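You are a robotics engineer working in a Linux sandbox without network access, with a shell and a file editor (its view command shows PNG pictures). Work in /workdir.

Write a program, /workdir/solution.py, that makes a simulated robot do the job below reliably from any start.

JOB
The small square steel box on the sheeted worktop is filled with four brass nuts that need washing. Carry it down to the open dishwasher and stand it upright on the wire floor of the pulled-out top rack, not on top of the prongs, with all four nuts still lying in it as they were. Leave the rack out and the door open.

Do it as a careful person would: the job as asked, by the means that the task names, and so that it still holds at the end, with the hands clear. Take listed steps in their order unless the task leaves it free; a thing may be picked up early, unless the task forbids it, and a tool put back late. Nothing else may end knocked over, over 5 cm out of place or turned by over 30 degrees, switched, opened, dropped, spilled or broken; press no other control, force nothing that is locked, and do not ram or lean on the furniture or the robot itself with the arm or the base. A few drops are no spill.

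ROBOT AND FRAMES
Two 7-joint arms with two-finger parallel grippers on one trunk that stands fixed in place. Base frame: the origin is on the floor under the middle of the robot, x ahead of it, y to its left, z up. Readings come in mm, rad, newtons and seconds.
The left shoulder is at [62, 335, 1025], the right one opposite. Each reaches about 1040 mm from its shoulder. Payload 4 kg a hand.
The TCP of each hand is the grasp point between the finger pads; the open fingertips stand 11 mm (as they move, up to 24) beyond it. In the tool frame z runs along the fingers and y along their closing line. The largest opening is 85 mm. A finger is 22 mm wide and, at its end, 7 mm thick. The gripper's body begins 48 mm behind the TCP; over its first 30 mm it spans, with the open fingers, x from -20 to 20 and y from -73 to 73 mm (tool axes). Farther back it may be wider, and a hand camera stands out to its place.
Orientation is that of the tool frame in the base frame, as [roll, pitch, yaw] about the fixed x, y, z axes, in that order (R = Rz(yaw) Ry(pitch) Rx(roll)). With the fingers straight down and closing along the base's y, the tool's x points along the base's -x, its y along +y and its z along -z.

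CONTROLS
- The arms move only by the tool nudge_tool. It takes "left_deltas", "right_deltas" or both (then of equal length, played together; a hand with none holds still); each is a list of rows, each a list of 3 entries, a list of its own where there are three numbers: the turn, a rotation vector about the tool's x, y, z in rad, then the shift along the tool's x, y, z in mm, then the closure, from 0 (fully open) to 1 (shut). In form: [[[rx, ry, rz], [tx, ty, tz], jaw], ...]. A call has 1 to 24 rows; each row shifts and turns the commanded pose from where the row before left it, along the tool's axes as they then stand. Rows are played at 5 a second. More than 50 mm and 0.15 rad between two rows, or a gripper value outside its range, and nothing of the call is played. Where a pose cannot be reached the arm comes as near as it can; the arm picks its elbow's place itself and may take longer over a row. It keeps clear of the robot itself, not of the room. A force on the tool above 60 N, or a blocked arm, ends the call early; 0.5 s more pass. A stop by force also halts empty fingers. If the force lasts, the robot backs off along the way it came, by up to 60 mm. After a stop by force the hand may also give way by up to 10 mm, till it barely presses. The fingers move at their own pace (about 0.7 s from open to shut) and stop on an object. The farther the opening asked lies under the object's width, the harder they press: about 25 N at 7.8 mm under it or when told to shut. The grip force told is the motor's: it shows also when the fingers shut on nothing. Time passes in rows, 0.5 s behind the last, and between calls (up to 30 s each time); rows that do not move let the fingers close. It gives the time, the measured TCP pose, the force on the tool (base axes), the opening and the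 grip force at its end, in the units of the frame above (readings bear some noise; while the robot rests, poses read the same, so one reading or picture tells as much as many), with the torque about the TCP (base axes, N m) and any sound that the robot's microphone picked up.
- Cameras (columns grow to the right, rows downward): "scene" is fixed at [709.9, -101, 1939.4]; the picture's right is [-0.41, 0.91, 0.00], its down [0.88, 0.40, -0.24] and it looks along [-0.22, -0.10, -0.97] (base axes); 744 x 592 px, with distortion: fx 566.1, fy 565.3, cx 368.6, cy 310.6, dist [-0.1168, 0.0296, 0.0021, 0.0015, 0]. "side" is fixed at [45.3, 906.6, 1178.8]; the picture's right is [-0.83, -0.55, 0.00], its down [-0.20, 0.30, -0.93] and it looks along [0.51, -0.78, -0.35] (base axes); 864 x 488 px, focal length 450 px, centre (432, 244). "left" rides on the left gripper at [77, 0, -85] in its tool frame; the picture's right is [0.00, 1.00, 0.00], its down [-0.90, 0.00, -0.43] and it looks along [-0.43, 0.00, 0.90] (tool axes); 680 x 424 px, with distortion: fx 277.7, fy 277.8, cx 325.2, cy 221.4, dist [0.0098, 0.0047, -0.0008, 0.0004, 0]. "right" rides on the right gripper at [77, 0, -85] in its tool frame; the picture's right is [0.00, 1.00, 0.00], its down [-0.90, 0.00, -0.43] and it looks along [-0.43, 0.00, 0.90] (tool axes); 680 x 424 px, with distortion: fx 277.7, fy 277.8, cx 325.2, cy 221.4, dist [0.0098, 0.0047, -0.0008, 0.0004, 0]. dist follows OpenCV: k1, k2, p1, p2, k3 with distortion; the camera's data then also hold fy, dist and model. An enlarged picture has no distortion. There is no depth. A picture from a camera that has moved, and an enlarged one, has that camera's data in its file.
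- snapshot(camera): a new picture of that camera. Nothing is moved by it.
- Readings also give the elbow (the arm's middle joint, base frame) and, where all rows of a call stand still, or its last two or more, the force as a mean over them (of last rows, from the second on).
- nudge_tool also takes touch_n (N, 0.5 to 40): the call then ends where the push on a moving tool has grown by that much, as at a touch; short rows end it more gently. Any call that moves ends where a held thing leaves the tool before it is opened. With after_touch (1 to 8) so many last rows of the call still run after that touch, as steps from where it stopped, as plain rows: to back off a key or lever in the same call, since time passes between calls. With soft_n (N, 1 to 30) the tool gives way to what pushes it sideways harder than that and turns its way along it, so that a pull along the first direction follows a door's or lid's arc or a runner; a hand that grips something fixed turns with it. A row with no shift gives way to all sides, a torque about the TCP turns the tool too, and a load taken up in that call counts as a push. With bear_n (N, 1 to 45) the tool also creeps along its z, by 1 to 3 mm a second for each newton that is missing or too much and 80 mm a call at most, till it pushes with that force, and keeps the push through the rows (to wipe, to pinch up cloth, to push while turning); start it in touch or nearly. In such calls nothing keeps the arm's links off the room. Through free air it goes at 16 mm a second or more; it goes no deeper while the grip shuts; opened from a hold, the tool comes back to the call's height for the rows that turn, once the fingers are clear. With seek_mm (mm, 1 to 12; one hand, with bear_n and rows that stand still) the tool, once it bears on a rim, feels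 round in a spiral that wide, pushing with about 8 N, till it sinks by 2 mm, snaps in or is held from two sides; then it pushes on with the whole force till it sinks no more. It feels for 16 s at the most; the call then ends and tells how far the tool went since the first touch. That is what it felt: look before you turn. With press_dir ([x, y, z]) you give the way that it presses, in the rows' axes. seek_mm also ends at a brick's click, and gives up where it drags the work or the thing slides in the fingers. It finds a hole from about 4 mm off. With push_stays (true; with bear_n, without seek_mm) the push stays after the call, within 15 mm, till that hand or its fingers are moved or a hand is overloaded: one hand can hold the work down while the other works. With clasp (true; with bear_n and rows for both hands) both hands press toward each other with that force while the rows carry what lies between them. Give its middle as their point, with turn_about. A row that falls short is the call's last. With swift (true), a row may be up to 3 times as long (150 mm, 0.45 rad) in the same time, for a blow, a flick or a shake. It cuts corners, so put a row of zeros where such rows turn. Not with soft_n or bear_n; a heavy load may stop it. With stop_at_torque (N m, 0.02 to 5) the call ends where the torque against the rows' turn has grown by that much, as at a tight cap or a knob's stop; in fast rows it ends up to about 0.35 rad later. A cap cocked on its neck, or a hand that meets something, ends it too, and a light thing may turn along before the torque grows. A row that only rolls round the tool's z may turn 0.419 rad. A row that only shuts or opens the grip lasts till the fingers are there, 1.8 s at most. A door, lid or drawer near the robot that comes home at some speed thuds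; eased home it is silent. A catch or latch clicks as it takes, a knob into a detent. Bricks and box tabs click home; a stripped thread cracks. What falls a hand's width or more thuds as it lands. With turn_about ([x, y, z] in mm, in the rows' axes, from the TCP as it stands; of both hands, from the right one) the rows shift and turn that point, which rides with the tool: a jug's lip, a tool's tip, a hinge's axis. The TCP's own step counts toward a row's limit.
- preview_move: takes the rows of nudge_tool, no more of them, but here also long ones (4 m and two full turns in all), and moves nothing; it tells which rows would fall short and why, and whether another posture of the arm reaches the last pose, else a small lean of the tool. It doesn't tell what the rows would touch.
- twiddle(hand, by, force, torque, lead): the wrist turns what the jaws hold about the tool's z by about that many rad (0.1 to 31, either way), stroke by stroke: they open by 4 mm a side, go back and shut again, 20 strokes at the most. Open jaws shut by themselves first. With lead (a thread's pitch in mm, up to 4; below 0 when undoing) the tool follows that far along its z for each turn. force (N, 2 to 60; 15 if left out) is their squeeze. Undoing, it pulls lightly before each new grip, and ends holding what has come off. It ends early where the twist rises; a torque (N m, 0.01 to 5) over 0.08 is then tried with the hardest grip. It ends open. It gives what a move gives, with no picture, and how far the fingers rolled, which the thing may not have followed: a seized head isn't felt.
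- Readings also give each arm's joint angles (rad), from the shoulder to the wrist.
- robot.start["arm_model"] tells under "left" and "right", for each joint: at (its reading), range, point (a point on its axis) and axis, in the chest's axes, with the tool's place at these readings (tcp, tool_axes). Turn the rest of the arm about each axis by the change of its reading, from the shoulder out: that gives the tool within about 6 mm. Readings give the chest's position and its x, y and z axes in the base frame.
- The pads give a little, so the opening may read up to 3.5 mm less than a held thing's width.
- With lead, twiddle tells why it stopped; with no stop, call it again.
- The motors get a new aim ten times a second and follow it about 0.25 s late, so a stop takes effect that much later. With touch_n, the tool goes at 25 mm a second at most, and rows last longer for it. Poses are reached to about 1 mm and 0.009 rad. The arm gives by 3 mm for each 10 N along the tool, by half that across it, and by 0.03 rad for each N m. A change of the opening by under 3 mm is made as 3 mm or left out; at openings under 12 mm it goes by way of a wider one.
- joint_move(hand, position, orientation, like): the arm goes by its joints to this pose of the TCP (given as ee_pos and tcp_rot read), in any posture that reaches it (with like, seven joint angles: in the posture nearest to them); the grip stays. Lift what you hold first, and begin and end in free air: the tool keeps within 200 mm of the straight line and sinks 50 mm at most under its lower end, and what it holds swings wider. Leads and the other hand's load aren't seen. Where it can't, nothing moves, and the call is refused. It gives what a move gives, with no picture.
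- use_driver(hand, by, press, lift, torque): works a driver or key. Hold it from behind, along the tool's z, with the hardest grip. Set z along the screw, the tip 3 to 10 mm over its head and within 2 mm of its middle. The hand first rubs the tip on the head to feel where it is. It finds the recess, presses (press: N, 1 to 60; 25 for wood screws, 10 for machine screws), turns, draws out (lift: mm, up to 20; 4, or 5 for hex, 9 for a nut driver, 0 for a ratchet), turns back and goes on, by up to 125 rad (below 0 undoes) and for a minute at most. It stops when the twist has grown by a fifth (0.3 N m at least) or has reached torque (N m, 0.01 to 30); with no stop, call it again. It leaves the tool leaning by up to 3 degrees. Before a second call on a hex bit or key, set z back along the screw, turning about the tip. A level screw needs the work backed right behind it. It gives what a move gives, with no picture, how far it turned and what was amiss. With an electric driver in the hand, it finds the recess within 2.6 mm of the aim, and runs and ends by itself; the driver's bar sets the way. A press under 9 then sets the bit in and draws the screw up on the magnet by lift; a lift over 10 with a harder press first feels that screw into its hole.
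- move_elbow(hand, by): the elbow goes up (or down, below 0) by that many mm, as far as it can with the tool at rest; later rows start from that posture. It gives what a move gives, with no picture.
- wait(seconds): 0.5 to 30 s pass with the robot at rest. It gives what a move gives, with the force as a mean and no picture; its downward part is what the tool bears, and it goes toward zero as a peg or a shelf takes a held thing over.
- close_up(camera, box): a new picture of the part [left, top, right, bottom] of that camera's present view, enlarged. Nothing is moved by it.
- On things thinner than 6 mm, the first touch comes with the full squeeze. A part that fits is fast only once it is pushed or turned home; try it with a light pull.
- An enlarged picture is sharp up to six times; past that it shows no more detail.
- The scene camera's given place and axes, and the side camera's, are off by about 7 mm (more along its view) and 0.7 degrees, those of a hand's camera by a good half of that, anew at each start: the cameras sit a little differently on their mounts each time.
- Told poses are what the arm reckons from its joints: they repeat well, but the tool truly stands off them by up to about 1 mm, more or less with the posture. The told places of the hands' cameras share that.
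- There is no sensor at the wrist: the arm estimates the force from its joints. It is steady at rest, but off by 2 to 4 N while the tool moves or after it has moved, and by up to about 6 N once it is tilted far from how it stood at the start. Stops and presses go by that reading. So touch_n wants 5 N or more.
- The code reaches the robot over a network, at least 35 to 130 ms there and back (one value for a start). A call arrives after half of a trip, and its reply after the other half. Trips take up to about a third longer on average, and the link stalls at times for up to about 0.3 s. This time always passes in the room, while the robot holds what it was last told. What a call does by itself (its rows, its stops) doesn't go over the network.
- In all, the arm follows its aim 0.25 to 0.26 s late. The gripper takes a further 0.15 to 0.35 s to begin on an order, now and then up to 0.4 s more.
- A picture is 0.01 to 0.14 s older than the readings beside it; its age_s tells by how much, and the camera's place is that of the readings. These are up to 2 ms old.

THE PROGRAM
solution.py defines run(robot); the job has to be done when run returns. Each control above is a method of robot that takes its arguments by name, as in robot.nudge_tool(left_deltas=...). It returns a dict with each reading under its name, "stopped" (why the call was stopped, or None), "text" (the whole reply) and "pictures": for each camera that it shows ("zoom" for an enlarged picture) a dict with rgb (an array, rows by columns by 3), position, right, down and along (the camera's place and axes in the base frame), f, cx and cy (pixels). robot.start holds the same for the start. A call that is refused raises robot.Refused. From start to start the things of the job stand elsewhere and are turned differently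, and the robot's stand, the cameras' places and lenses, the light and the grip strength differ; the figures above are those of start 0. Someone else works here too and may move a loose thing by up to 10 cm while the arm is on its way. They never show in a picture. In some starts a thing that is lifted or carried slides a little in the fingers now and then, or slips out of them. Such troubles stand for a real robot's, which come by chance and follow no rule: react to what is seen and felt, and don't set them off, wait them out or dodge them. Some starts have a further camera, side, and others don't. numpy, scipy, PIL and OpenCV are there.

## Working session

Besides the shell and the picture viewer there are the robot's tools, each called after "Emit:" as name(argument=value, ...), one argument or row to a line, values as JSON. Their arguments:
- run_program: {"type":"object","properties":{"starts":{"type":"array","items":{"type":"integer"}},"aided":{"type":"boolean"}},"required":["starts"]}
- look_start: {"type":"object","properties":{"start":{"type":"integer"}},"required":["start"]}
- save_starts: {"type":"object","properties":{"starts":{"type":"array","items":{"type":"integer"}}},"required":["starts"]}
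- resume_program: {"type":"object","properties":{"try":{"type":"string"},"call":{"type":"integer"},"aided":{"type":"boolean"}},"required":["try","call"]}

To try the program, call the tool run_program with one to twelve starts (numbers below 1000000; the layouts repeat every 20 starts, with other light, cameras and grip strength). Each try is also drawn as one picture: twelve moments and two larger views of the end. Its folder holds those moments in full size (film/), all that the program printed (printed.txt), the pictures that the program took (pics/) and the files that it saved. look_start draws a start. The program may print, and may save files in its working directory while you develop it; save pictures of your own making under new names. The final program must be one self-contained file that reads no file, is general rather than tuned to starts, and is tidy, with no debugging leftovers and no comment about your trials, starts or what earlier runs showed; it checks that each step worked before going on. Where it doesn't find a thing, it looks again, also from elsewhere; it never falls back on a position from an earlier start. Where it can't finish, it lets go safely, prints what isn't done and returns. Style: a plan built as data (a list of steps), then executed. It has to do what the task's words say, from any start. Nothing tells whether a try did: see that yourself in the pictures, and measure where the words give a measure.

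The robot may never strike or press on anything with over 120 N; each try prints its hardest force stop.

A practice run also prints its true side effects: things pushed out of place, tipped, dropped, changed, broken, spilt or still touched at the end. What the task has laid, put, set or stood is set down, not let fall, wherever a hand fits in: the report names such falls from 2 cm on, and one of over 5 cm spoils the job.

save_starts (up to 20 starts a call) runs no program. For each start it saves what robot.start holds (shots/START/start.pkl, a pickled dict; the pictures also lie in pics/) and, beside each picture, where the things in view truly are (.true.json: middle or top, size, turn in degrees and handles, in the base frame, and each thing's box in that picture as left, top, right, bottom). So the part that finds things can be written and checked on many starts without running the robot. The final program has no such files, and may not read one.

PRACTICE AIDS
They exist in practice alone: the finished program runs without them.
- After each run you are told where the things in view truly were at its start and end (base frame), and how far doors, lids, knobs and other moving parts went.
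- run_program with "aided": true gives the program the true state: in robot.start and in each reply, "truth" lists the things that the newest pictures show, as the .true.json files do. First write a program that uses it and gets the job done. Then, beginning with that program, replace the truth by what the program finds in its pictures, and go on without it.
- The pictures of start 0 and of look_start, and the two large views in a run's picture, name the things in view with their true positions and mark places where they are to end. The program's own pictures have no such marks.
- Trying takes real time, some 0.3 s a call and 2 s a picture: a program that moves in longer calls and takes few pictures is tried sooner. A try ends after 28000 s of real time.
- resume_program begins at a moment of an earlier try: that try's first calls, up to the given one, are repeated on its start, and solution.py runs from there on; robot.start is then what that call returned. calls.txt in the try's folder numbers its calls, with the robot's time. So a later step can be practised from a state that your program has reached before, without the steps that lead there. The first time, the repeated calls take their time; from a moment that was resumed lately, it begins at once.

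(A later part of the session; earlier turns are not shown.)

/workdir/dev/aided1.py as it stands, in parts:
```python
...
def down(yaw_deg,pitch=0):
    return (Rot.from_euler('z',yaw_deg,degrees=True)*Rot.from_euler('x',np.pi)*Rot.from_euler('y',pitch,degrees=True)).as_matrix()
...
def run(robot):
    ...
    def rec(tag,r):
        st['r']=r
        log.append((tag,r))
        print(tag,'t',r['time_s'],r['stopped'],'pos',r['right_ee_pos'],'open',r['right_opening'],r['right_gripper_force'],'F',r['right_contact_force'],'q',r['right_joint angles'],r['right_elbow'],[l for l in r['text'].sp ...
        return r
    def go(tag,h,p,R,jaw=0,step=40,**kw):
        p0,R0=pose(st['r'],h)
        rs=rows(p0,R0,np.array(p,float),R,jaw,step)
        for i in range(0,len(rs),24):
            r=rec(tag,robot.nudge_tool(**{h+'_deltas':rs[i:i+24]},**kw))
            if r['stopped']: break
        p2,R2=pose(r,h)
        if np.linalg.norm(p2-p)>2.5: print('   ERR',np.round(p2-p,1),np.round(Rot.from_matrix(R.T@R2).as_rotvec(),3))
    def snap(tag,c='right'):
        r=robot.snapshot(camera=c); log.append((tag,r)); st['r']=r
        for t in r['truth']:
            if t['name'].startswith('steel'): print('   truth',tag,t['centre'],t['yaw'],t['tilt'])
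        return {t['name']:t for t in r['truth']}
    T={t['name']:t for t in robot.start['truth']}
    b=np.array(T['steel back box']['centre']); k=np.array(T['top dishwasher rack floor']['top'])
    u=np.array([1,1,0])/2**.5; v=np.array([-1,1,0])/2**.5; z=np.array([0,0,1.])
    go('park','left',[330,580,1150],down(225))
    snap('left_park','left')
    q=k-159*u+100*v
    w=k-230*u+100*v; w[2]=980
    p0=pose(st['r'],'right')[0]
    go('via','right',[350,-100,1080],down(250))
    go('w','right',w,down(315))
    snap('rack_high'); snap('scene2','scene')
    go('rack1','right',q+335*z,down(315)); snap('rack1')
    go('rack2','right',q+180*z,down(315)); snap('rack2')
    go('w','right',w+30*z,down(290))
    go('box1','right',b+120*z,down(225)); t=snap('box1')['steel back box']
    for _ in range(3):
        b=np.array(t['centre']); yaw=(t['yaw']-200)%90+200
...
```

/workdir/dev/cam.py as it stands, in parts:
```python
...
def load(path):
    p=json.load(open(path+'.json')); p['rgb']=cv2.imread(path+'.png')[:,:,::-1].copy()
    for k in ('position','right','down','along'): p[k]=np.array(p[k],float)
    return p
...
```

```bash
cd /workdir; python3 - <<'E'
import pickle
for s in range(20):
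    d=pickle.load(open(f'shots/{s}/start.pkl','rb'))
    print(s,'R',d['right_joint angles'],d['right_ee_pos'],'  L',d['left_joint angles'])
d=pickle.load(open('runs/002_start0/shots.pkl','rb'))
print({k:v for k,v in d[1][1].items() if k!='pictures'})
E
```

```text
0 R [-0.897, 0.084, -0.07, 1.588, 0.005, 1.47, -2.316] [294.8, -586.1, 1103.3]   L [0.452, 0.054, -0.099, 1.314, 0.005, 1.773, 2.59]
1 R [-0.356, 0.089, 0.468, 1.347, -0.04, 1.716, -2.327] [313.4, -571.7, 1179.4]   L [-0.065, 0.267, -0.641, 1.419, 0.159, 1.506, 2.573]
2 R [-0.476, 0.244, -1.058, 1.299, 0.216, 1.717, 2.606] [405.5, -217.5, 1172.6]   L [0.543, 0.112, -0.068, 1.344, 0.007, 1.688, 2.532]
3 R [-0.585, 0.082, 0.148, 1.59, -0.012, 1.471, -2.407] [323.2, -558.9, 1103.2]   L [0.501, 0.101, -0.098, 1.276, 0.009, 1.765, 2.546]
4 R [-0.426, 0.098, 0.391, 1.255, -0.038, 1.794, -2.335] [314.9, -570.5, 1203.6]   L [0.677, 0.009, 0.175, 1.307, -0.002, 1.826, 2.641]
5 R [0.12, 0.307, -0.511, 1.244, 0.148, 1.627, 2.539] [438.8, -137.3, 1135.7]   L [0.457, 0.105, -0.161, 1.375, 0.016, 1.663, 2.529]
6 R [0.599, 0.072, 0.042, 1.299, -0.003, 1.772, 2.581] [345.3, -148.5, 1197.7]   L [0.66, 0.176, -0.003, 1.353, 0.002, 1.613, 2.478]
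7 R [-0.195, 0.087, 0.56, 1.368, -0.047, 1.7, -2.393] [330.9, -551.3, 1173.9]   L [0.681, -0.028, 0.192, 1.401, 0.005, 1.768, 2.653]
8 R [0.618, 0.059, 0.073, 1.293, -0.005, 1.789, 2.595] [343.1, -154.3, 1203.2]   L [0.197, 0.347, -0.469, 1.292, 0.155, 1.539, 2.494]
9 R [-0.197, 0.086, 0.578, 1.398, -0.049, 1.669, -2.374] [327.8, -556.3, 1165.6]   L [-0.438, 0.192, -0.913, 1.461, 0.15, 1.564, 2.677]
10 R [-0.396, 0.309, -1.044, 1.466, 0.267, 1.518, 2.501] [417.7, -191.7, 1103.1]   L [-0.534, 0.206, -1.045, 1.332, 0.18, 1.702, 2.663]
11 R [-0.124, 0.26, -0.712, 1.325, 0.169, 1.616, 2.58] [424.8, -176.6, 1138.4]   L [0.571, 0.176, -0.106, 1.286, 0.017, 1.682, 2.466]
12 R [-0.433, 0.087, 0.356, 1.337, -0.031, 1.723, -2.358] [317.9, -566.2, 1181.4]   L [-0.18, 0.211, -0.696, 1.295, 0.134, 1.681, 2.653]
13 R [0.553, 0.073, -0.01, 1.292, 0.002, 1.777, 2.578] [345.9, -148.4, 1199.0]   L [0.592, 0.112, -0.016, 1.36, 0.002, 1.67, 2.536]
14 R [-0.222, 0.237, -0.784, 1.325, 0.168, 1.646, 2.608] [417.4, -192.4, 1150.0]   L [0.67, 0.185, 0.0, 1.358, 0.0, 1.599, 2.471]
15 R [-0.764, 0.077, 0.019, 1.463, -0.002, 1.6, -2.36] [307.6, -573.0, 1144.6]   L [0.581, 0.11, -0.028, 1.346, 0.002, 1.686, 2.536]
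16 R [0.56, 0.082, -0.009, 1.278, 0.002, 1.782, 2.573] [347.0, -144.8, 1200.4]   L [-0.099, 0.232, -0.644, 1.283, 0.14, 1.67, 2.623]
17 R [-0.478, 0.084, 0.356, 1.391, -0.03, 1.672, -2.313] [307.1, -578.2, 1166.0]   L [-0.016, 0.248, -0.572, 1.314, 0.133, 1.616, 2.606]
18 R [-0.042, 0.093, 0.744, 1.384, -0.063, 1.689, -2.365] [330.3, -552.3, 1170.6]   L [0.471, 0.009, -0.042, 1.429, 0.0, 1.703, 2.628]
19 R [-0.707, 0.082, 0.061, 1.588, -0.005, 1.471, -2.374] [312.9, -569.3, 1103.3]   L [0.497, 0.024, -0.019, 1.312, 0.0, 1.805, 2.625]
{'stopped': None, 'text': 'taken', 'taken': '', 'truth': [{'name': 'steel back box', 'centre': [668.0, -286.0, 929.0], 'size': [70.0, 70.0, 35.0], 'yaw': -45.0, 'tilt': 0, 'foot_top_z': [912.0, 947.0]}, {'name': 'top dishwasher rack floor', 'top': [626.0, 201.0, 485.0], 'size': [487.0, 446.0], 'yaw': -135.0}, {'name': 'brass cap nut', 'centre': [649.0, -286.0, 923.0], 'size': [21.0, 24.0, 14.0], 'yaw': -45.0, 'tilt': 0, 'foot_top_z': [916.0, 930.0]}, {'name': 'brass cap nut', 'centre': [668.0, -306.0, 923.0], 'size': [21.0, 24.0, 14.0], 'yaw': -45.0, 'tilt': 0, 'foot_top_z': [916.0, 930.0]}, {'name': 'brass cap nut', 'centre': [668.0, -266.0, 923.0], 'size': [21.0, 24.0, 14.0], 'yaw': -45.0, 'tilt': 0, 'foot_top_z': [916.0, 930.0]}, {'name': 'brass cap nut', 'centre': [688.0, -286.0, 923.0], 'size': [21.0, 24.0, 14.0], 'yaw': -45.0, 'tilt': 0, 'foot_top_z': [916.0, 930.0]}, {'name': 'paint tin handle', 'centre': [912.0, -155.0, 1081.0], 'handles': [[912.0, -155.0, 1118.0]], 'moves': 'turns', 'axis': [0.8, -0.6, 0.0], 'pivot': [912.0, -155.0, 1022.0], 'now': -0.0, 'shut_open': [-100.0, 100.0]}, {'name': 'paint tin', 'centre': [912.0, -155.0, 984.0], 'size': [170.0, 166.0, 145.0], 'yaw': -37.0, 'tilt': 0, 'foot_top_z': [912.0, 1057.0]}]}
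```

```bash
cd /workdir; python3 - <<'E'
s=open('dev/aided1.py').read()
s=s.replace("log.append((tag,r)); st['r']=r\n","log.append((tag,dict(st['r'],**r)))\n")
s=s.replace("go('park','left',[330,580,1150],down(225))","rec('park',robot.joint_move(hand='left',position=[300,600,1150],orientation=[np.pi,0,-np.pi/2],like=[-0.85,0.15,0,1.45,0,1.55,2.3])); print(st['r']['left_joint angles'])")
s=s.replace("go('via','right',[350,-100,1080],down(250))","rec('via',robot.joint_move(hand='right',position=[350,-120,1090],orientation=[np.pi,0,-np.pi/2],like=[0.6,0.15,0,1.55,0,1.45,-2.2]))")
open('dev/aided1.py','w').write(s)
E
cp dev/aided1.py solution.py
```

```text
(no output)
```

Emit:
run_program(
  starts=[0,3,10,19],
  aided=true,
)

```text
start 0: the program ran to its end; ended at 48 s after 38 calls; force stops 0; side effects: none; picture: runs/004_start0/film.png
truly, at the start (base frame, mm): steel back box middle [668.0, -286.0, 929.0], turned -45.0 degrees; top dishwasher rack floor top [626.0, 201.0, 485.0], turned -135.0 degrees; dehumidifier fan dial middle [410.0, -650.0, 811.0], turned to 0.0 degrees (shut 0.0, open 90.0); dehumidifier power switch middle [474.0, -573.0, 803.0], turned to -12.0 degrees (shut -12.0, open 12.0)
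truly, at the end (base frame, mm): steel back box middle [441.0, 160.0, 502.0], turned 45.0 degrees; top dishwasher rack floor top [627.0, 201.0, 485.0], turned -135.0 degrees; brass cap nut middle [461.0, 160.0, 496.0], turned 45.0 degrees; brass cap nut middle [442.0, 140.0, 496.0], turned 45.0 degrees; brass cap nut middle [442.0, 180.0, 496.0], turned 45.0 degrees; brass cap nut middle [422.0, 160.0, 496.0], turned 45.0 degrees; top dishwasher rack middle [627.0, 201.0, 494.0], slid to 409.4 (shut 0.0, open 410.0)
truly, parts that move: dehumidifier fan dial turns from 0 (shut) to 90 (open) degrees: 0 at the start, 0 to 0 on the way, 0 at the end; dehumidifier power switch turns from -12 (shut) to 12 (open) degrees: -12 at the start, -12 to -12 on the way, -12 at the end; top dishwasher rack slides from 0 (shut) to 410 (open) mm: 410 at the start, 409.4 to 410 on the way, 409.4 at the end; paint tin handle turns from -100 (shut) to 100 (open) degrees: -0 at the start, -0 to -0 on the way, -0 at the end; dishwasher door turns from 0 (shut) to 88 (open) degrees: 88 at the start, 88 to 88 on the way, 88 at the end
69, 0.808, 0.227, 1.004, -0.164, 1.346, -2.34] [362.1, -284.1, 1315.0] []
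close2 t 28.1 None pos [667.8, -286.4, 934.2] open 69.9 24.7 F [-1.0, 0.1, 0.5] q [0.169, 0.808, 0.227, 1.004, -0.164, 1.346, -2.34] [362.1, -284.1, 1315.0] []
   truth held0 [668.0, -286.0, 929.0] -45.0 0
lift t 29.9 None pos [668.5, -286.2, 979.6] open 69.9 24.6 F [-0.1, 0.3, -1.2] q [0.159, 0.784, 0.229, 0.904, -0.169, 1.468, -2.334] [355.2, -287.9, 1322.0] []
   truth held1 [669.0, -285.0, 970.0] -45.0 0
carry t 34.3 None pos [390.6, 108.3, 978.8] open 69.9 24.6 F [0.4, -1.1, -0.9] q [0.812, 0.635, -0.211, 1.194, 0.129, 1.328, -1.799] [235.0, -152.8, 1364.0] []
   ERR [-2.1 -0.8 -1.2] [-0.002  0.002 -0.   ]
   truth held2 [390.0, 109.0, 966.0] 45.0 0
carry2 t 37.7 None pos [441.8, 159.3, 624.0] open 69.9 25.1 F [-0.4, -0.6, -1.5] q [0.848, 1.26, -0.131, 1.101, 0.178, 0.792, -1.799] [329.0, -33.0, 1154.0] []
   truth held3 [441.0, 160.0, 605.0] 45.0 1
lower t 39.9 None pos [443.8, 160.3, 521.6] open 69.9 24.8 F [-0.1, -0.7, 4.5] q [0.848, 1.47, -0.131, 0.969, 0.194, 0.712, -1.798] [341.1, -19.1, 1067.9] []
   ERR [0.9 1.  4.6] [-0.    -0.004  0.002]
   truth held4 [443.0, 161.0, 502.0] 45.0 0
touch t 41.3 stopped in row 4 (right hand): the force on the tool changed by as much as was asked; the commanded pose now lies on the row's line, as far along as the tool got pos [443.5, 160.0, 521.6] open 69.9 24.6 F [0.4, -0.8, 0.0] q [0.848, 1.47, -0.129, 0.972, 0.192, 0.71, -1.794] [341.1, -19.1, 1067.9] ["stopped in row 4 (right hand): the force on the tool changed by as much as was asked; the commanded pose now lies on the row's line, as far along as the tool got"]
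   truth held5 [443.0, 160.0, 503.0] 45.0 0
wait t 42.5 None pos [442.5, 159.5, 521.8] open 69.9 24.8 F [0.4, -0.8, 0.1] q [0.85, 1.468, -0.129, 0.977, 0.192, 0.707, -1.796] [340.0, -18.9, 1069.0] []
open t 44.0 None pos [442.5, 159.5, 521.8] open 85.1 0.1 F [0.6, -0.9, -0.1] q [0.85, 1.468, -0.129, 0.977, 0.192, 0.707, -1.796] [340.0, -18.9, 1069.0] []
   truth free0 [441.0, 160.0, 502.0] 45.0 0
   truth side [441.0, 160.0, 502.0] 45.0 0
up t 46.3 None pos [442.7, 159.3, 632.2] open 85.1 0.1 F [0.2, -0.3, -0.2] q [0.843, 1.244, -0.131, 1.11, 0.168, 0.794, -1.789] [329.0, -35.9, 1161.0] []
   truth free1 [441.0, 160.0, 502.0] 45.0 0
up t 48.1 None pos [442.2, 159.7, 784.5] open 85.1 0.1 F [-0.2, 0.3, -2.0] q [0.838, 1.0, -0.154, 1.115, 0.154, 1.04, -1.785] [301.0, -70.8, 1252.9] []
   truth free2 [441.0, 160.0, 502.0] 45.0 0

start 3: the program ran to its end; ended at 52 s after 38 calls; force stops 0; side effects: none; picture: runs/004_start3/film.png
truly, at the start (base frame, mm): steel back box middle [665.0, -212.0, 929.0], turned -45.0 degrees; top dishwasher rack floor top [626.0, 272.0, 485.0], turned -135.0 degrees; dehumidifier fan dial middle [410.0, -580.0, 811.0], turned to 0.0 degrees (shut 0.0, open 90.0); dehumidifier power switch middle [474.0, -502.0, 803.0], turned to -12.0 degrees (shut -12.0, open 12.0)
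truly, at the end (base frame, mm): steel back box middle [443.0, 230.0, 502.0], turned 45.0 degrees; top dishwasher rack floor top [626.0, 272.0, 485.0], turned -135.0 degrees; brass cap nut middle [443.0, 250.0, 496.0], turned 45.0 degrees; brass cap nut middle [463.0, 230.0, 496.0], turned 45.0 degrees; brass cap nut middle [423.0, 230.0, 496.0], turned 45.0 degrees; brass cap nut middle [443.0, 211.0, 496.0], turned 45.0 degrees; top dishwasher rack middle [626.0, 272.0, 494.0], slid to 410.0 (shut 0.0, open 410.0)
truly, parts that move: dehumidifier fan dial turns from 0 (shut) to 90 (open) degrees: 0 at the start, 0 to 0 on the way, 0 at the end; dehumidifier power switch turns from -12 (shut) to 12 (open) degrees: -12 at the start, -12 to -12 on the way, -12 at the end; top dishwasher rack slides from 0 (shut) to 410 (open) mm: 410 at the start, 410 to 410 on the way, 410 at the end; paint tin handle turns from -100 (shut) to 100 (open) degrees: -0 at the start, -0 to -0 on the way, -0 at the end; dishwasher door turns from 0 (shut) to 88 (open) degrees: 88 at the start, 88 to 88 on the way, 88 at the end
65.0, -212.0, 929.0] -45.0 0
close t 28.2 None pos [665.5, -212.0, 934.9] open 69.9 32.5 F [1.7, 0.0, 1.7] q [0.25, 0.82, 0.141, 0.969, -0.108, 1.353, -2.48] [360.1, -259.0, 1310.9] []
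close2 t 29.2 None pos [665.5, -212.0, 934.9] open 69.9 32.6 F [1.9, 0.4, 1.8] q [0.248, 0.82, 0.141, 0.969, -0.108, 1.353, -2.48] [360.1, -259.0, 1310.9] []
   truth held0 [665.0, -212.0, 929.0] -45.0 0
lift t 31.0 None pos [665.2, -212.5, 978.8] open 69.9 32.8 F [1.8, -1.7, -0.4] q [0.25, 0.806, 0.154, 0.855, -0.108, 1.487, -2.494] [355.9, -260.0, 1315.0] []
   truth held1 [665.0, -213.0, 973.0] -45.0 1
carry t 35.7 None pos [391.0, 179.8, 980.2] open 69.9 33.2 F [1.6, -0.3, 0.3] q [0.909, 0.787, -0.208, 0.904, 0.148, 1.459, -1.859] [247.1, -99.0, 1323.0] []
   truth held2 [392.0, 179.0, 968.0] 45.0 0
carry2 t 39.2 None pos [443.3, 230.6, 625.1] open 69.9 32.6 F [2.2, -1.4, 1.4] q [0.915, 1.395, -0.176, 0.747, 0.204, 1.012, -1.841] [317.0, -5.3, 1100.0] []
   truth held3 [443.0, 230.0, 613.0] 45.0 0
lower t 41.6 None pos [442.2, 229.8, 517.3] open 69.9 32.5 F [2.3, -0.1, 0.6] q [0.932, 1.62, -0.155, 0.567, 0.188, 0.963, -1.819] [314.9, 4.1, 1005.1] []
   truth held4 [443.0, 230.0, 505.0] 45.0 0
touch t 43.9 stopped in row 8 (right hand): the force on the tool changed by as much as was asked; the commanded pose now lies on the row's line, as far along as the tool got pos [442.6, 230.5, 514.4] open 69.9 32.7 F [2.0, 0.2, 1.4] q [0.932, 1.63, -0.155, 0.552, 0.187, 0.967, -1.815] [315.1, 4.0, 1001.0] ["stopped in row 8 (right hand): the force on the tool changed by as much as was asked; the commanded pose now lies on the row's line, as far along as the tool got"]
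   truth held5 [443.0, 230.0, 502.0] 45.0 0
wait t 45.2 None pos [442.6, 230.5, 514.4] open 69.9 33.0 F [1.8, -0.2, 1.7] q [0.932, 1.63, -0.155, 0.552, 0.187, 0.967, -1.815] [315.1, 4.0, 1001.0] []
open t 46.8 None pos [442.6, 230.5, 514.4] open 85.3 0.0 F [1.7, 0.2, 1.6] q [0.932, 1.63, -0.155, 0.552, 0.187, 0.967, -1.815] [315.1, 4.0, 1001.0] []
   truth free0 [443.0, 230.0, 502.0] 45.0 0
   truth side [443.0, 230.0, 502.0] 45.0 0
up t 49.3 None pos [442.2, 230.0, 623.9] open 85.3 0.0 F [0.1, -1.2, 0.3] q [0.922, 1.391, -0.15, 0.756, 0.173, 1.004, -1.829] [313.9, -4.1, 1100.9] []
   truth free1 [443.0, 230.0, 502.0] 45.0 0
up t 51.3 None pos [443.0, 231.4, 785.6] open 85.3 0.1 F [2.0, 0.4, 1.2] q [0.915, 1.159, -0.182, 0.747, 0.18, 1.251, -1.824] [298.9, -28.1, 1194.0] []
   truth free2 [443.0, 230.0, 502.0] 45.0 0

start 10: the program ran to its end; ended at 58 s after 38 calls; force stops 2, the hardest at 86 N; side effects: steel back box was let fall 4 cm into its place; picture: runs/004_start10/film.png
truly, at the start (base frame, mm): steel back box middle [513.0, -201.0, 929.0], turned -45.0 degrees; top dishwasher rack floor top [520.0, 236.0, 485.0], turned -135.0 degrees; brass cap nut middle [493.0, -201.0, 923.0], turned -45.0 degrees; brass cap nut middle [513.0, -182.0, 923.0], turned -45.0 degrees; brass cap nut middle [513.0, -221.0, 923.0], turned -45.0 degrees; brass cap nut middle [533.0, -201.0, 923.0], turned -45.0 degrees; paint tin handle middle [757.0, -70.0, 1081.0], turned to -0.0 degrees (shut -100.0, open 100.0); paint tin middle [757.0, -70.0, 984.0], turned -37.0 degrees
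truly, at the end (base frame, mm): steel back box middle [471.0, -137.0, 934.0], turned -27.0 degrees; top dishwasher rack floor top [520.0, 236.0, 485.0], turned -135.0 degrees; top dishwasher rack middle [520.0, 236.0, 494.0], slid to 410.0 (shut 0.0, open 410.0); brass cap nut middle [466.0, -118.0, 928.0], turned -27.0 degrees; brass cap nut middle [487.0, -129.0, 928.0], turned -28.0 degrees; brass cap nut middle [453.0, -144.0, 928.0], turned -27.0 degrees; brass cap nut middle [474.0, -154.0, 927.0], turned -28.0 degrees
truly, parts that move: paint tin handle turns from -100 (shut) to 100 (open) degrees: -0 at the start, -0 to -0 on the way, -0 at the end; top dishwasher rack slides from 0 (shut) to 410 (open) mm: 410 at the start, 410 to 410 on the way, 410 at the end; dehumidifier power switch turns from -12 (shut) to 12 (open) degrees: -12 at the start, -12 to -12 on the way, -12 at the end
0.463, 0.021, 1.614, 0.037, 1.059, -2.339] [205.1, -210.1, 1400.8] ['stops so far: 1, the hardest at 86 N', 'stopped in row 7 (right hand): the force on the tool passed its limit at 86 N (the readings are from after the stop); the commanded pose is now the measured one']
   ERR [  84.7 -232.   314.7] [0.019 0.038 0.835]
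   truth held3 [471.0, -137.0, 934.0] -27.0 1
lower t 46.0 stopped in row 7 (right hand): the force on the tool passed its limit at 75 N (the readings are from after the stop); the commanded pose is now the measured one pos [420.6, -34.2, 938.9] open 0.0 30.8 F [-1.9, -2.1, 3.1] q [0.756, 0.469, 0.033, 1.607, 0.068, 1.065, -2.342] [202.0, -203.1, 1400.1] ['stops so far: 2, the hardest at 86 N', 'stopped in row 7 (right hand): the force on the tool passed its limit at 75 N (the readings are from after the stop); the commanded pose is now the measured one']
   ERR [  83.7 -228.5  421.9] [0.028 0.072 0.798]
   truth held4 [471.0, -137.0, 934.0] -27.0 1
touch t 47.8 stopped in row 5 (right hand): the force on the tool changed by as much as was asked; the commanded pose now lies on the row's line, as far along as the tool got pos [420.6, -34.4, 939.1] open 0.0 30.4 F [-0.2, -1.7, 1.5] q [0.75, 0.466, 0.031, 1.613, 0.063, 1.058, -2.337] [201.9, -204.9, 1401.1] ['stops so far: 2, the hardest at 86 N', "stopped in row 5 (right hand): the force on the tool changed by as much as was asked; the commanded pose now lies on the row's line, as far along as the tool got"]
   truth held5 [471.0, -137.0, 934.0] -27.0 1
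wait t 49.1 None pos [420.6, -34.4, 939.1] open 0.0 30.5 F [0.0, -1.0, 0.2] q [0.75, 0.464, 0.031, 1.614, 0.063, 1.056, -2.335] [201.9, -204.9, 1401.1] ['stops so far: 2, the hardest at 86 N']
open t 51.3 None pos [421.1, -34.7, 939.2] open 85.3 0.0 F [0.2, -1.1, 0.1] q [0.75, 0.466, 0.031, 1.613, 0.063, 1.058, -2.334] [201.9, -204.9, 1401.1] ['stops so far: 2, the hardest at 86 N']
   truth free0 [471.0, -137.0, 934.0] -27.0 1
   truth side [471.0, -137.0, 934.0] -27.0 1
up t 54.0 None pos [421.3, -34.8, 1049.2] open 85.3 0.2 F [0.1, -0.4, -0.6] q [0.581, 0.389, -0.154, 1.365, 0.058, 1.391, -1.518] [196.1, -246.8, 1414.1] ['stops so far: 2, the hardest at 86 N']
   truth free1 [471.0, -137.0, 934.0] -27.0 1
up t 57.4 None pos [336.5, 193.8, 783.3] open 85.3 0.0 F [-0.7, -1.5, 1.0] q [1.018, 0.937, -0.127, 1.262, 0.126, 0.951, -1.955] [242.1, -44.9, 1275.0] ['stops so far: 2, the hardest at 86 N']
   truth free2 [471.0, -137.0, 934.0] -27.0 1

start 19: the program ran to its end; ended at 54 s after 38 calls; force stops 0; side effects: none; picture: runs/004_start19/film.png
truly, at the start (base frame, mm): steel back box middle [683.0, -230.0, 929.0], turned -45.0 degrees; top dishwasher rack floor top [662.0, 236.0, 485.0], turned -135.0 degrees; dehumidifier fan dial middle [446.0, -615.0, 811.0], turned to 0.0 degrees (shut 0.0, open 90.0); dehumidifier power switch middle [510.0, -538.0, 803.0], turned to -12.0 degrees (shut -12.0, open 12.0)
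truly, at the end (base frame, mm): steel back box middle [479.0, 195.0, 502.0], turned 45.0 degrees; top dishwasher rack floor top [662.0, 236.0, 485.0], turned -135.0 degrees; brass cap nut middle [479.0, 175.0, 496.0], turned 45.0 degrees; brass cap nut middle [499.0, 195.0, 496.0], turned 45.0 degrees; brass cap nut middle [459.0, 195.0, 496.0], turned 45.0 degrees; brass cap nut middle [479.0, 215.0, 496.0], turned 45.0 degrees; top dishwasher rack middle [662.0, 236.0, 494.0], slid to 410.0 (shut 0.0, open 410.0)
truly, parts that move: dehumidifier fan dial turns from 0 (shut) to 90 (open) degrees: 0 at the start, 0 to 0 on the way, 0 at the end; dehumidifier power switch turns from -12 (shut) to 12 (open) degrees: -12 at the start, -12 to -12 on the way, -12 at the end; top dishwasher rack slides from 0 (shut) to 410 (open) mm: 410 at the start, 410 to 410 on the way, 410 at the end; paint tin handle turns from -100 (shut) to 100 (open) degrees: -0 at the start, -0 to -0 on the way, -0 at the end; dishwasher door turns from 0 (shut) to 88 (open) degrees: 88 at the start, 88 to 88 on the way, 88 at the end
ose t 28.2 None pos [682.8, -230.2, 933.5] open 70.1 24.4 F [0.3, -0.9, -0.3] q [0.22, 0.866, 0.159, 0.881, -0.117, 1.4, -2.454] [374.8, -265.0, 1296.9] []
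close2 t 29.3 None pos [682.8, -230.2, 933.5] open 70.1 24.8 F [0.5, -0.8, -0.2] q [0.22, 0.866, 0.159, 0.881, -0.117, 1.4, -2.454] [374.8, -265.0, 1296.9] []
   truth held0 [683.0, -230.0, 929.0] -45.0 0
lift t 31.2 None pos [682.4, -230.1, 978.5] open 70.1 24.8 F [-0.7, -1.1, -1.7] q [0.211, 0.85, 0.162, 0.768, -0.124, 1.531, -2.456] [371.2, -269.2, 1302.0] []
   truth held1 [682.0, -230.0, 975.0] -45.0 0
carry t 35.6 None pos [426.6, 142.9, 979.2] open 70.1 24.3 F [0.2, -1.2, -1.4] q [0.827, 0.764, -0.195, 0.949, 0.138, 1.442, -1.768] [261.0, -119.9, 1329.0] []
   truth held2 [427.0, 143.0, 975.0] 45.0 0
carry2 t 39.4 None pos [478.8, 195.1, 625.2] open 70.1 24.2 F [0.0, -0.8, -2.3] q [0.841, 1.375, -0.162, 0.794, 0.194, 0.986, -1.765] [339.0, -26.0, 1107.8] []
   truth held3 [479.0, 195.0, 621.0] 45.0 0
lower t 41.8 None pos [479.1, 194.2, 517.0] open 70.1 24.6 F [0.3, -0.9, -1.7] q [0.857, 1.593, -0.138, 0.635, 0.178, 0.916, -1.754] [339.1, -14.9, 1016.0] []
   truth held4 [479.0, 194.0, 513.0] 45.0 0
touch t 45.8 stopped in row 16 (right hand): the force on the tool changed by as much as was asked; the commanded pose now lies on the row's line, as far along as the tool got pos [479.0, 194.6, 506.5] open 70.1 24.6 F [0.4, -0.9, -0.7] q [0.859, 1.62, -0.136, 0.606, 0.175, 0.918, -1.751] [339.1, -15.0, 1005.0] ["stopped in row 16 (right hand): the force on the tool changed by as much as was asked; the commanded pose now lies on the row's line, as far along as the tool got"]
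   truth held5 [479.0, 195.0, 502.0] 45.0 0
wait t 47.1 None pos [479.0, 194.6, 506.5] open 70.1 24.6 F [-0.1, -1.1, -0.6] q [0.859, 1.62, -0.136, 0.606, 0.175, 0.918, -1.751] [339.1, -15.0, 1005.0] []
open t 48.8 None pos [479.0, 194.6, 506.5] open 85.1 0.0 F [0.1, -0.9, -0.8] q [0.859, 1.62, -0.136, 0.606, 0.175, 0.918, -1.751] [339.1, -15.0, 1005.0] []
   truth free0 [479.0, 195.0, 502.0] 45.0 0
   truth side [479.0, 195.0, 502.0] 45.0 0
up t 51.3 None pos [479.1, 194.2, 616.6] open 85.1 0.1 F [1.0, -0.7, -1.3] q [0.85, 1.386, -0.134, 0.796, 0.161, 0.969, -1.749] [336.9, -23.1, 1102.8] []
   truth free1 [479.0, 195.0, 502.0] 45.0 0
up t 53.4 None pos [480.2, 193.6, 784.5] open 85.1 0.0 F [0.0, -0.8, -0.8] q [0.833, 1.133, -0.173, 0.812, 0.162, 1.211, -1.754] [320.2, -52.0, 1205.0] []
   truth free2 [479.0, 195.0, 502.0] 45.0 0
```

```bash
cd /workdir; cut -c1-420 runs/004_start10/printed.txt | head -32; echo; cut -c1-200 runs/004_start0/printed.txt | head -22; python3 - <<'E'
import pickle,cv2,numpy as np
ims=[]
for s,tags in ((0,['box3','held0','held1','held2','held3','held4','free0','free1','free2']),(10,['held1','held2','held3'])):
    L=dict(pickle.load(open(f'runs/004_start{s}/log.pkl','rb')))
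    for t in tags:
        im=L[t]['pictures']['right']['rgb'][:,:,::-1].copy(); cv2.putText(im,f'{s} {t}',(5,20),0,0.7,(0,255,255),2); ims.append(im)
cv2.imwrite('pics/a.png',np.vstack([np.hstack(ims[i:i+3]) for i in range(0,12,3)]))
E
```

```text
park t 3.3 None pos [417.7, -191.6, 1103.1] open 85.3 0.0 F [0.3, 0.0, -0.2] q [-0.394, 0.309, -1.044, 1.466, 0.267, 1.518, 2.501] [170.0, -385.0, 1427.1] []
[-0.976, 0.122, -0.148, 1.396, 0.016, 1.628, 2.398]
   truth left_park [513.0, -201.0, 929.0] -45.0 0
via t 17.8 None pos [350.3, -119.8, 1089.9] open 85.3 0.2 F [-0.5, -1.7, -0.2] q [0.531, 0.115, -0.103, 1.595, 0.009, 1.431, -2.201] [103.9, -311.1, 1442.7] []
w t 20.5 None pos [287.0, 143.9, 978.7] open 85.3 0.1 F [1.0, -2.1, 0.4] q [0.97, 0.583, -0.267, 1.297, 0.154, 1.283, -2.028] [195.0, -143.2, 1376.9] []
   truth rack_high [513.0, -201.0, 929.0] -45.0 0
   truth scene2 [513.0, -201.0, 929.0] -45.0 0
rack1 t 22.7 None pos [337.7, 193.8, 819.3] open 85.3 0.0 F [-0.5, -0.7, 1.8] q [0.969, 0.899, -0.229, 1.229, 0.209, 1.038, -2.011] [251.0, -61.9, 1288.1] []
   truth rack1 [513.0, -201.0, 929.0] -45.0 0
rack2 t 24.8 None pos [336.5, 194.3, 665.1] open 85.3 0.2 F [-0.4, -0.5, 1.0] q [0.99, 1.141, -0.188, 1.262, 0.251, 0.764, -2.035] [274.0, -14.0, 1201.3] []
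   truth rack2 [513.0, -201.0, 929.0] -45.0 0
w t 28.0 None pos [286.4, 142.1, 1010.6] open 85.3 0.1 F [0.3, -0.2, -1.7] q [1.044, 0.543, -0.129, 1.243, 0.063, 1.356, -2.393] [173.7, -145.0, 1385.0] []
box1 t 31.4 None pos [513.8, -200.3, 1050.6] open 85.3 0.1 F [-0.3, 1.0, 0.8] q [0.435, 0.393, 0.237, 1.358, -0.087, 1.398, -2.555] [210.2, -267.2, 1413.1] []
   truth box1 [513.0, -201.0, 929.0] -45.0 0
box2 t 32.8 None pos [513.1, -200.2, 988.9] open 85.3 0.1 F [0.0, -0.5, 1.2] q [0.429, 0.435, 0.234, 1.494, -0.106, 1.227, -2.536] [225.1, -261.0, 1405.9] []
   truth box2 [513.0, -201.0, 929.0] -45.0 0
grasp t 35.0 None pos [513.1, -200.3, 933.8] open 85.3 0.1 F [-0.4, -0.5, 1.4] q [0.426, 0.49, 0.229, 1.597, -0.124, 1.072, -2.519] [243.9, -253.0, 1395.0] []
   truth box3 [513.0, -201.0, 929.0] -45.0 0
close t 36.8 None pos [513.3, -200.5, 934.5] open 69.9 37.5 F [-0.2, -0.8, 2.2] q [0.428, 0.489, 0.23, 1.597, -0.124, 1.072, -2.519] [243.0, -253.0, 1396.3] []
close2 t 37.8 None pos [513.3, -200.5, 934.5] open 69.9 38.0 F [0.0, -0.9, 2.2] q [0.428, 0.489, 0.23, 1.597, -0.124, 1.072, -2.519] [243.0, -253.0, 1396.3] []
   truth held0 [513.0, -201.0, 929.0] -45.0 0
lift t 39.8 None pos [512.6, -201.8, 978.2] open 69.9 37.7 F [0.9, -0.2, -2.7] q [0.433, 0.442, 0.241, 1.522, -0.112, 1.194, -2.527] [227.1, -259.0, 1404.9] []
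   truth held1 [512.0, -203.0, 974.0] -45.0 0
carry t 42.0 stopped in row 8 (right hand): the held thing left the tool; the commanded pose is now the measured one pos [431.8, -77.1, 978.8] open 5.7 1.6 F [0.4, -2.1, 0.4] q [0.63, 0.389, 0.044, 1.592, -0.01, 1.157, -2.381] [193.1, -239.9, 1414.0] ['stopped in row 8 (right hand): the held thing left the tool; the commanded pose is now the measured one']
   ERR [ 145.1 -221.2   -1.2] [0.005 0.005 1.011]
   truth held2 [471.0, -137.0, 934.0] -27.0 1
carry2 t 44.0 stopped in row 7 (right hand): the force on the tool passed its limit at 86 N (the readings are from after the stop); the commanded pose is now the measured one pos [421.6, -37.7, 939.7] open 0.0 30.6 F [-0.3, -2.2, 3.9] q [0.717, 0.463, 0.021, 1.614, 0.037, 1.059, -2.339] [205.1, -210.1, 1400.8] ['stops so far: 1, the hardest at 86 N', 'stopped in row 7 (right hand): the force on the tool passed its li
   ERR [  84.7 -232.   314.7] [0.019 0.038 0.835]
   truth held3 [471.0, -137.0, 934.0] -27.0 1
lower t 46.0 stopped in row 7 (right hand): the force on the tool passed its limit at 75 N (the readings are from after the stop); the commanded pose is now the measured one pos [420.6, -34.2, 938.9] open 0.0 30.8 F [-1.9, -2.1, 3.1] q [0.756, 0.469, 0.033, 1.607, 0.068, 1.065, -2.342] [202.0, -203.1, 1400.1] ['stops so far: 2, the hardest at 86 N', 'stopped in row 7 (right hand): the force on the tool passed its lim
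   ERR [  83.7 -228.5  421.9] [0.028 0.072 0.798]
   truth held4 [471.0, -137.0, 934.0] -27.0 1

park t 4.2 None pos [294.5, -586.3, 1103.2] open 85.1 0.2 F [0.3, -0.6, -0.5] q [-0.897, 0.084, -0.07, 1.588, 0.005, 1.47, -2.314] [77.1, -360.0, 1443.9] []
[-0.911, 0.115, -0.072, 1.405, 0.009, 1.625, 2.405]
   truth left_park [668.0, -286.0, 929.0] -45.0 0
via t 8.8 None pos [350.2, -120.5, 1089.8] open 85.1 0.1 F [0.4, 0.1, 0.3] q [0.56, 0.117, -0.07, 1.593, 0.007, 1.435, -2.199] [103.8, -308.9, 1443.0] []
w t 11.2 None pos [392.7, 110.0, 980.0] open 85.1 0.2 F [-0.2, 0.2, -0.2] q [0.796, 0.641, -0.239, 1.187, 0.148, 1.328, -1.808] [239.1, -155.1, 1362.8] []
   truth rack_high [668.0, -286.0, 929.0] -45.0 0
   truth scene2 [668.0, -286.0, 929.0] -45.0 0
rack1 t 13.1 None pos [443.5, 158.7, 821.3] open 85.1 0.1 F [0.4, -0.4, -0.1] q [0.822, 0.953, -0.183, 1.091, 0.169, 1.11, -1.789] [297.0, -83.0, 1269.0] []
   truth rack1 [668.0, -286.0, 929.0] -45.0 0
rack2 t 14.9 None pos [442.9, 159.4, 664.0] open 85.1 0.1 F [-1.0, -0.9, 0.0] q [0.833, 1.192, -0.162, 1.121, 0.202, 0.848, -1.82] [326.9, -45.0, 1181.0] []
   truth rack2 [668.0, -286.0, 929.0] -45.0 0
w t 18.0 None pos [392.4, 107.2, 1010.1] open 85.1 0.1 F [-1.1, -0.6, -0.6] q [0.867, 0.609, -0.093, 1.127, 0.051, 1.407, -2.175] [218.7, -150.0, 1370.0] []
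box1 t 21.9 None pos [669.8, -284.4, 1049.3] open 85.1 0.1 F [-0.2, -0.1, -0.2] q [0.14, 0.792, 0.218, 0.661, -0.161, 1.7, -2.351] [357.9, -293.9, 1319.0] []
   truth box1 [668.0, -286.0, 929.0] -45.0 0
box2 t 23.2 None pos [668.7, -285.4, 988.7] open 85.1 0.0 F [-0.1, -0.7, 0.8] q [0.161, 0.784, 0.225, 0.873, -0.155, 1.499, -2.346] [355.0, -288.0, 1322.1] []
   truth box2 [668.0, -286.0, 929.0] -45.0 0
grasp t 25.2 None pos [667.7, -286.3, 933.7] open 85.1 0.0 F [-1.0, -0.1, 0.8] q [0.169, 0.808, 0.225, 1.004, -0.162, 1.346, -2.332] [362.1, -284.1, 1315.0] []
   truth box3 [668.0, -286.0, 929.0] -45.0 0
close t 27.1 None pos [667.8, -286.5, 934.2] open 69.9 24.5 F [-1.0, 0.5, 0.5] q [0.169, 0.808, 0.227, 1.004, -0.164, 1.346, -2.34] [362.1, -284.1, 1315.0] []
close2 t 28.1 None pos [667.8, -286.4, 934.2] open 69.9 24.7 F [-1.0, 0.1, 0.5] q [0.169, 0.808, 0.227, 1.004, -0.164, 1.346, -2.34] [362.1, -284.1, 1315.0] []
   truth held0 [668.0, -286.0, 929.0] -45.0 0
lift t 29.9 None pos [668.5, -286.2, 979.6] open 69.9 24.6 F [-0.1, 0.3, -1.2] q [0.159, 0.784, 0.229, 0.904, -0.169, 1.468, -2.334] [355.2, -287.9, 1322.0] []
```

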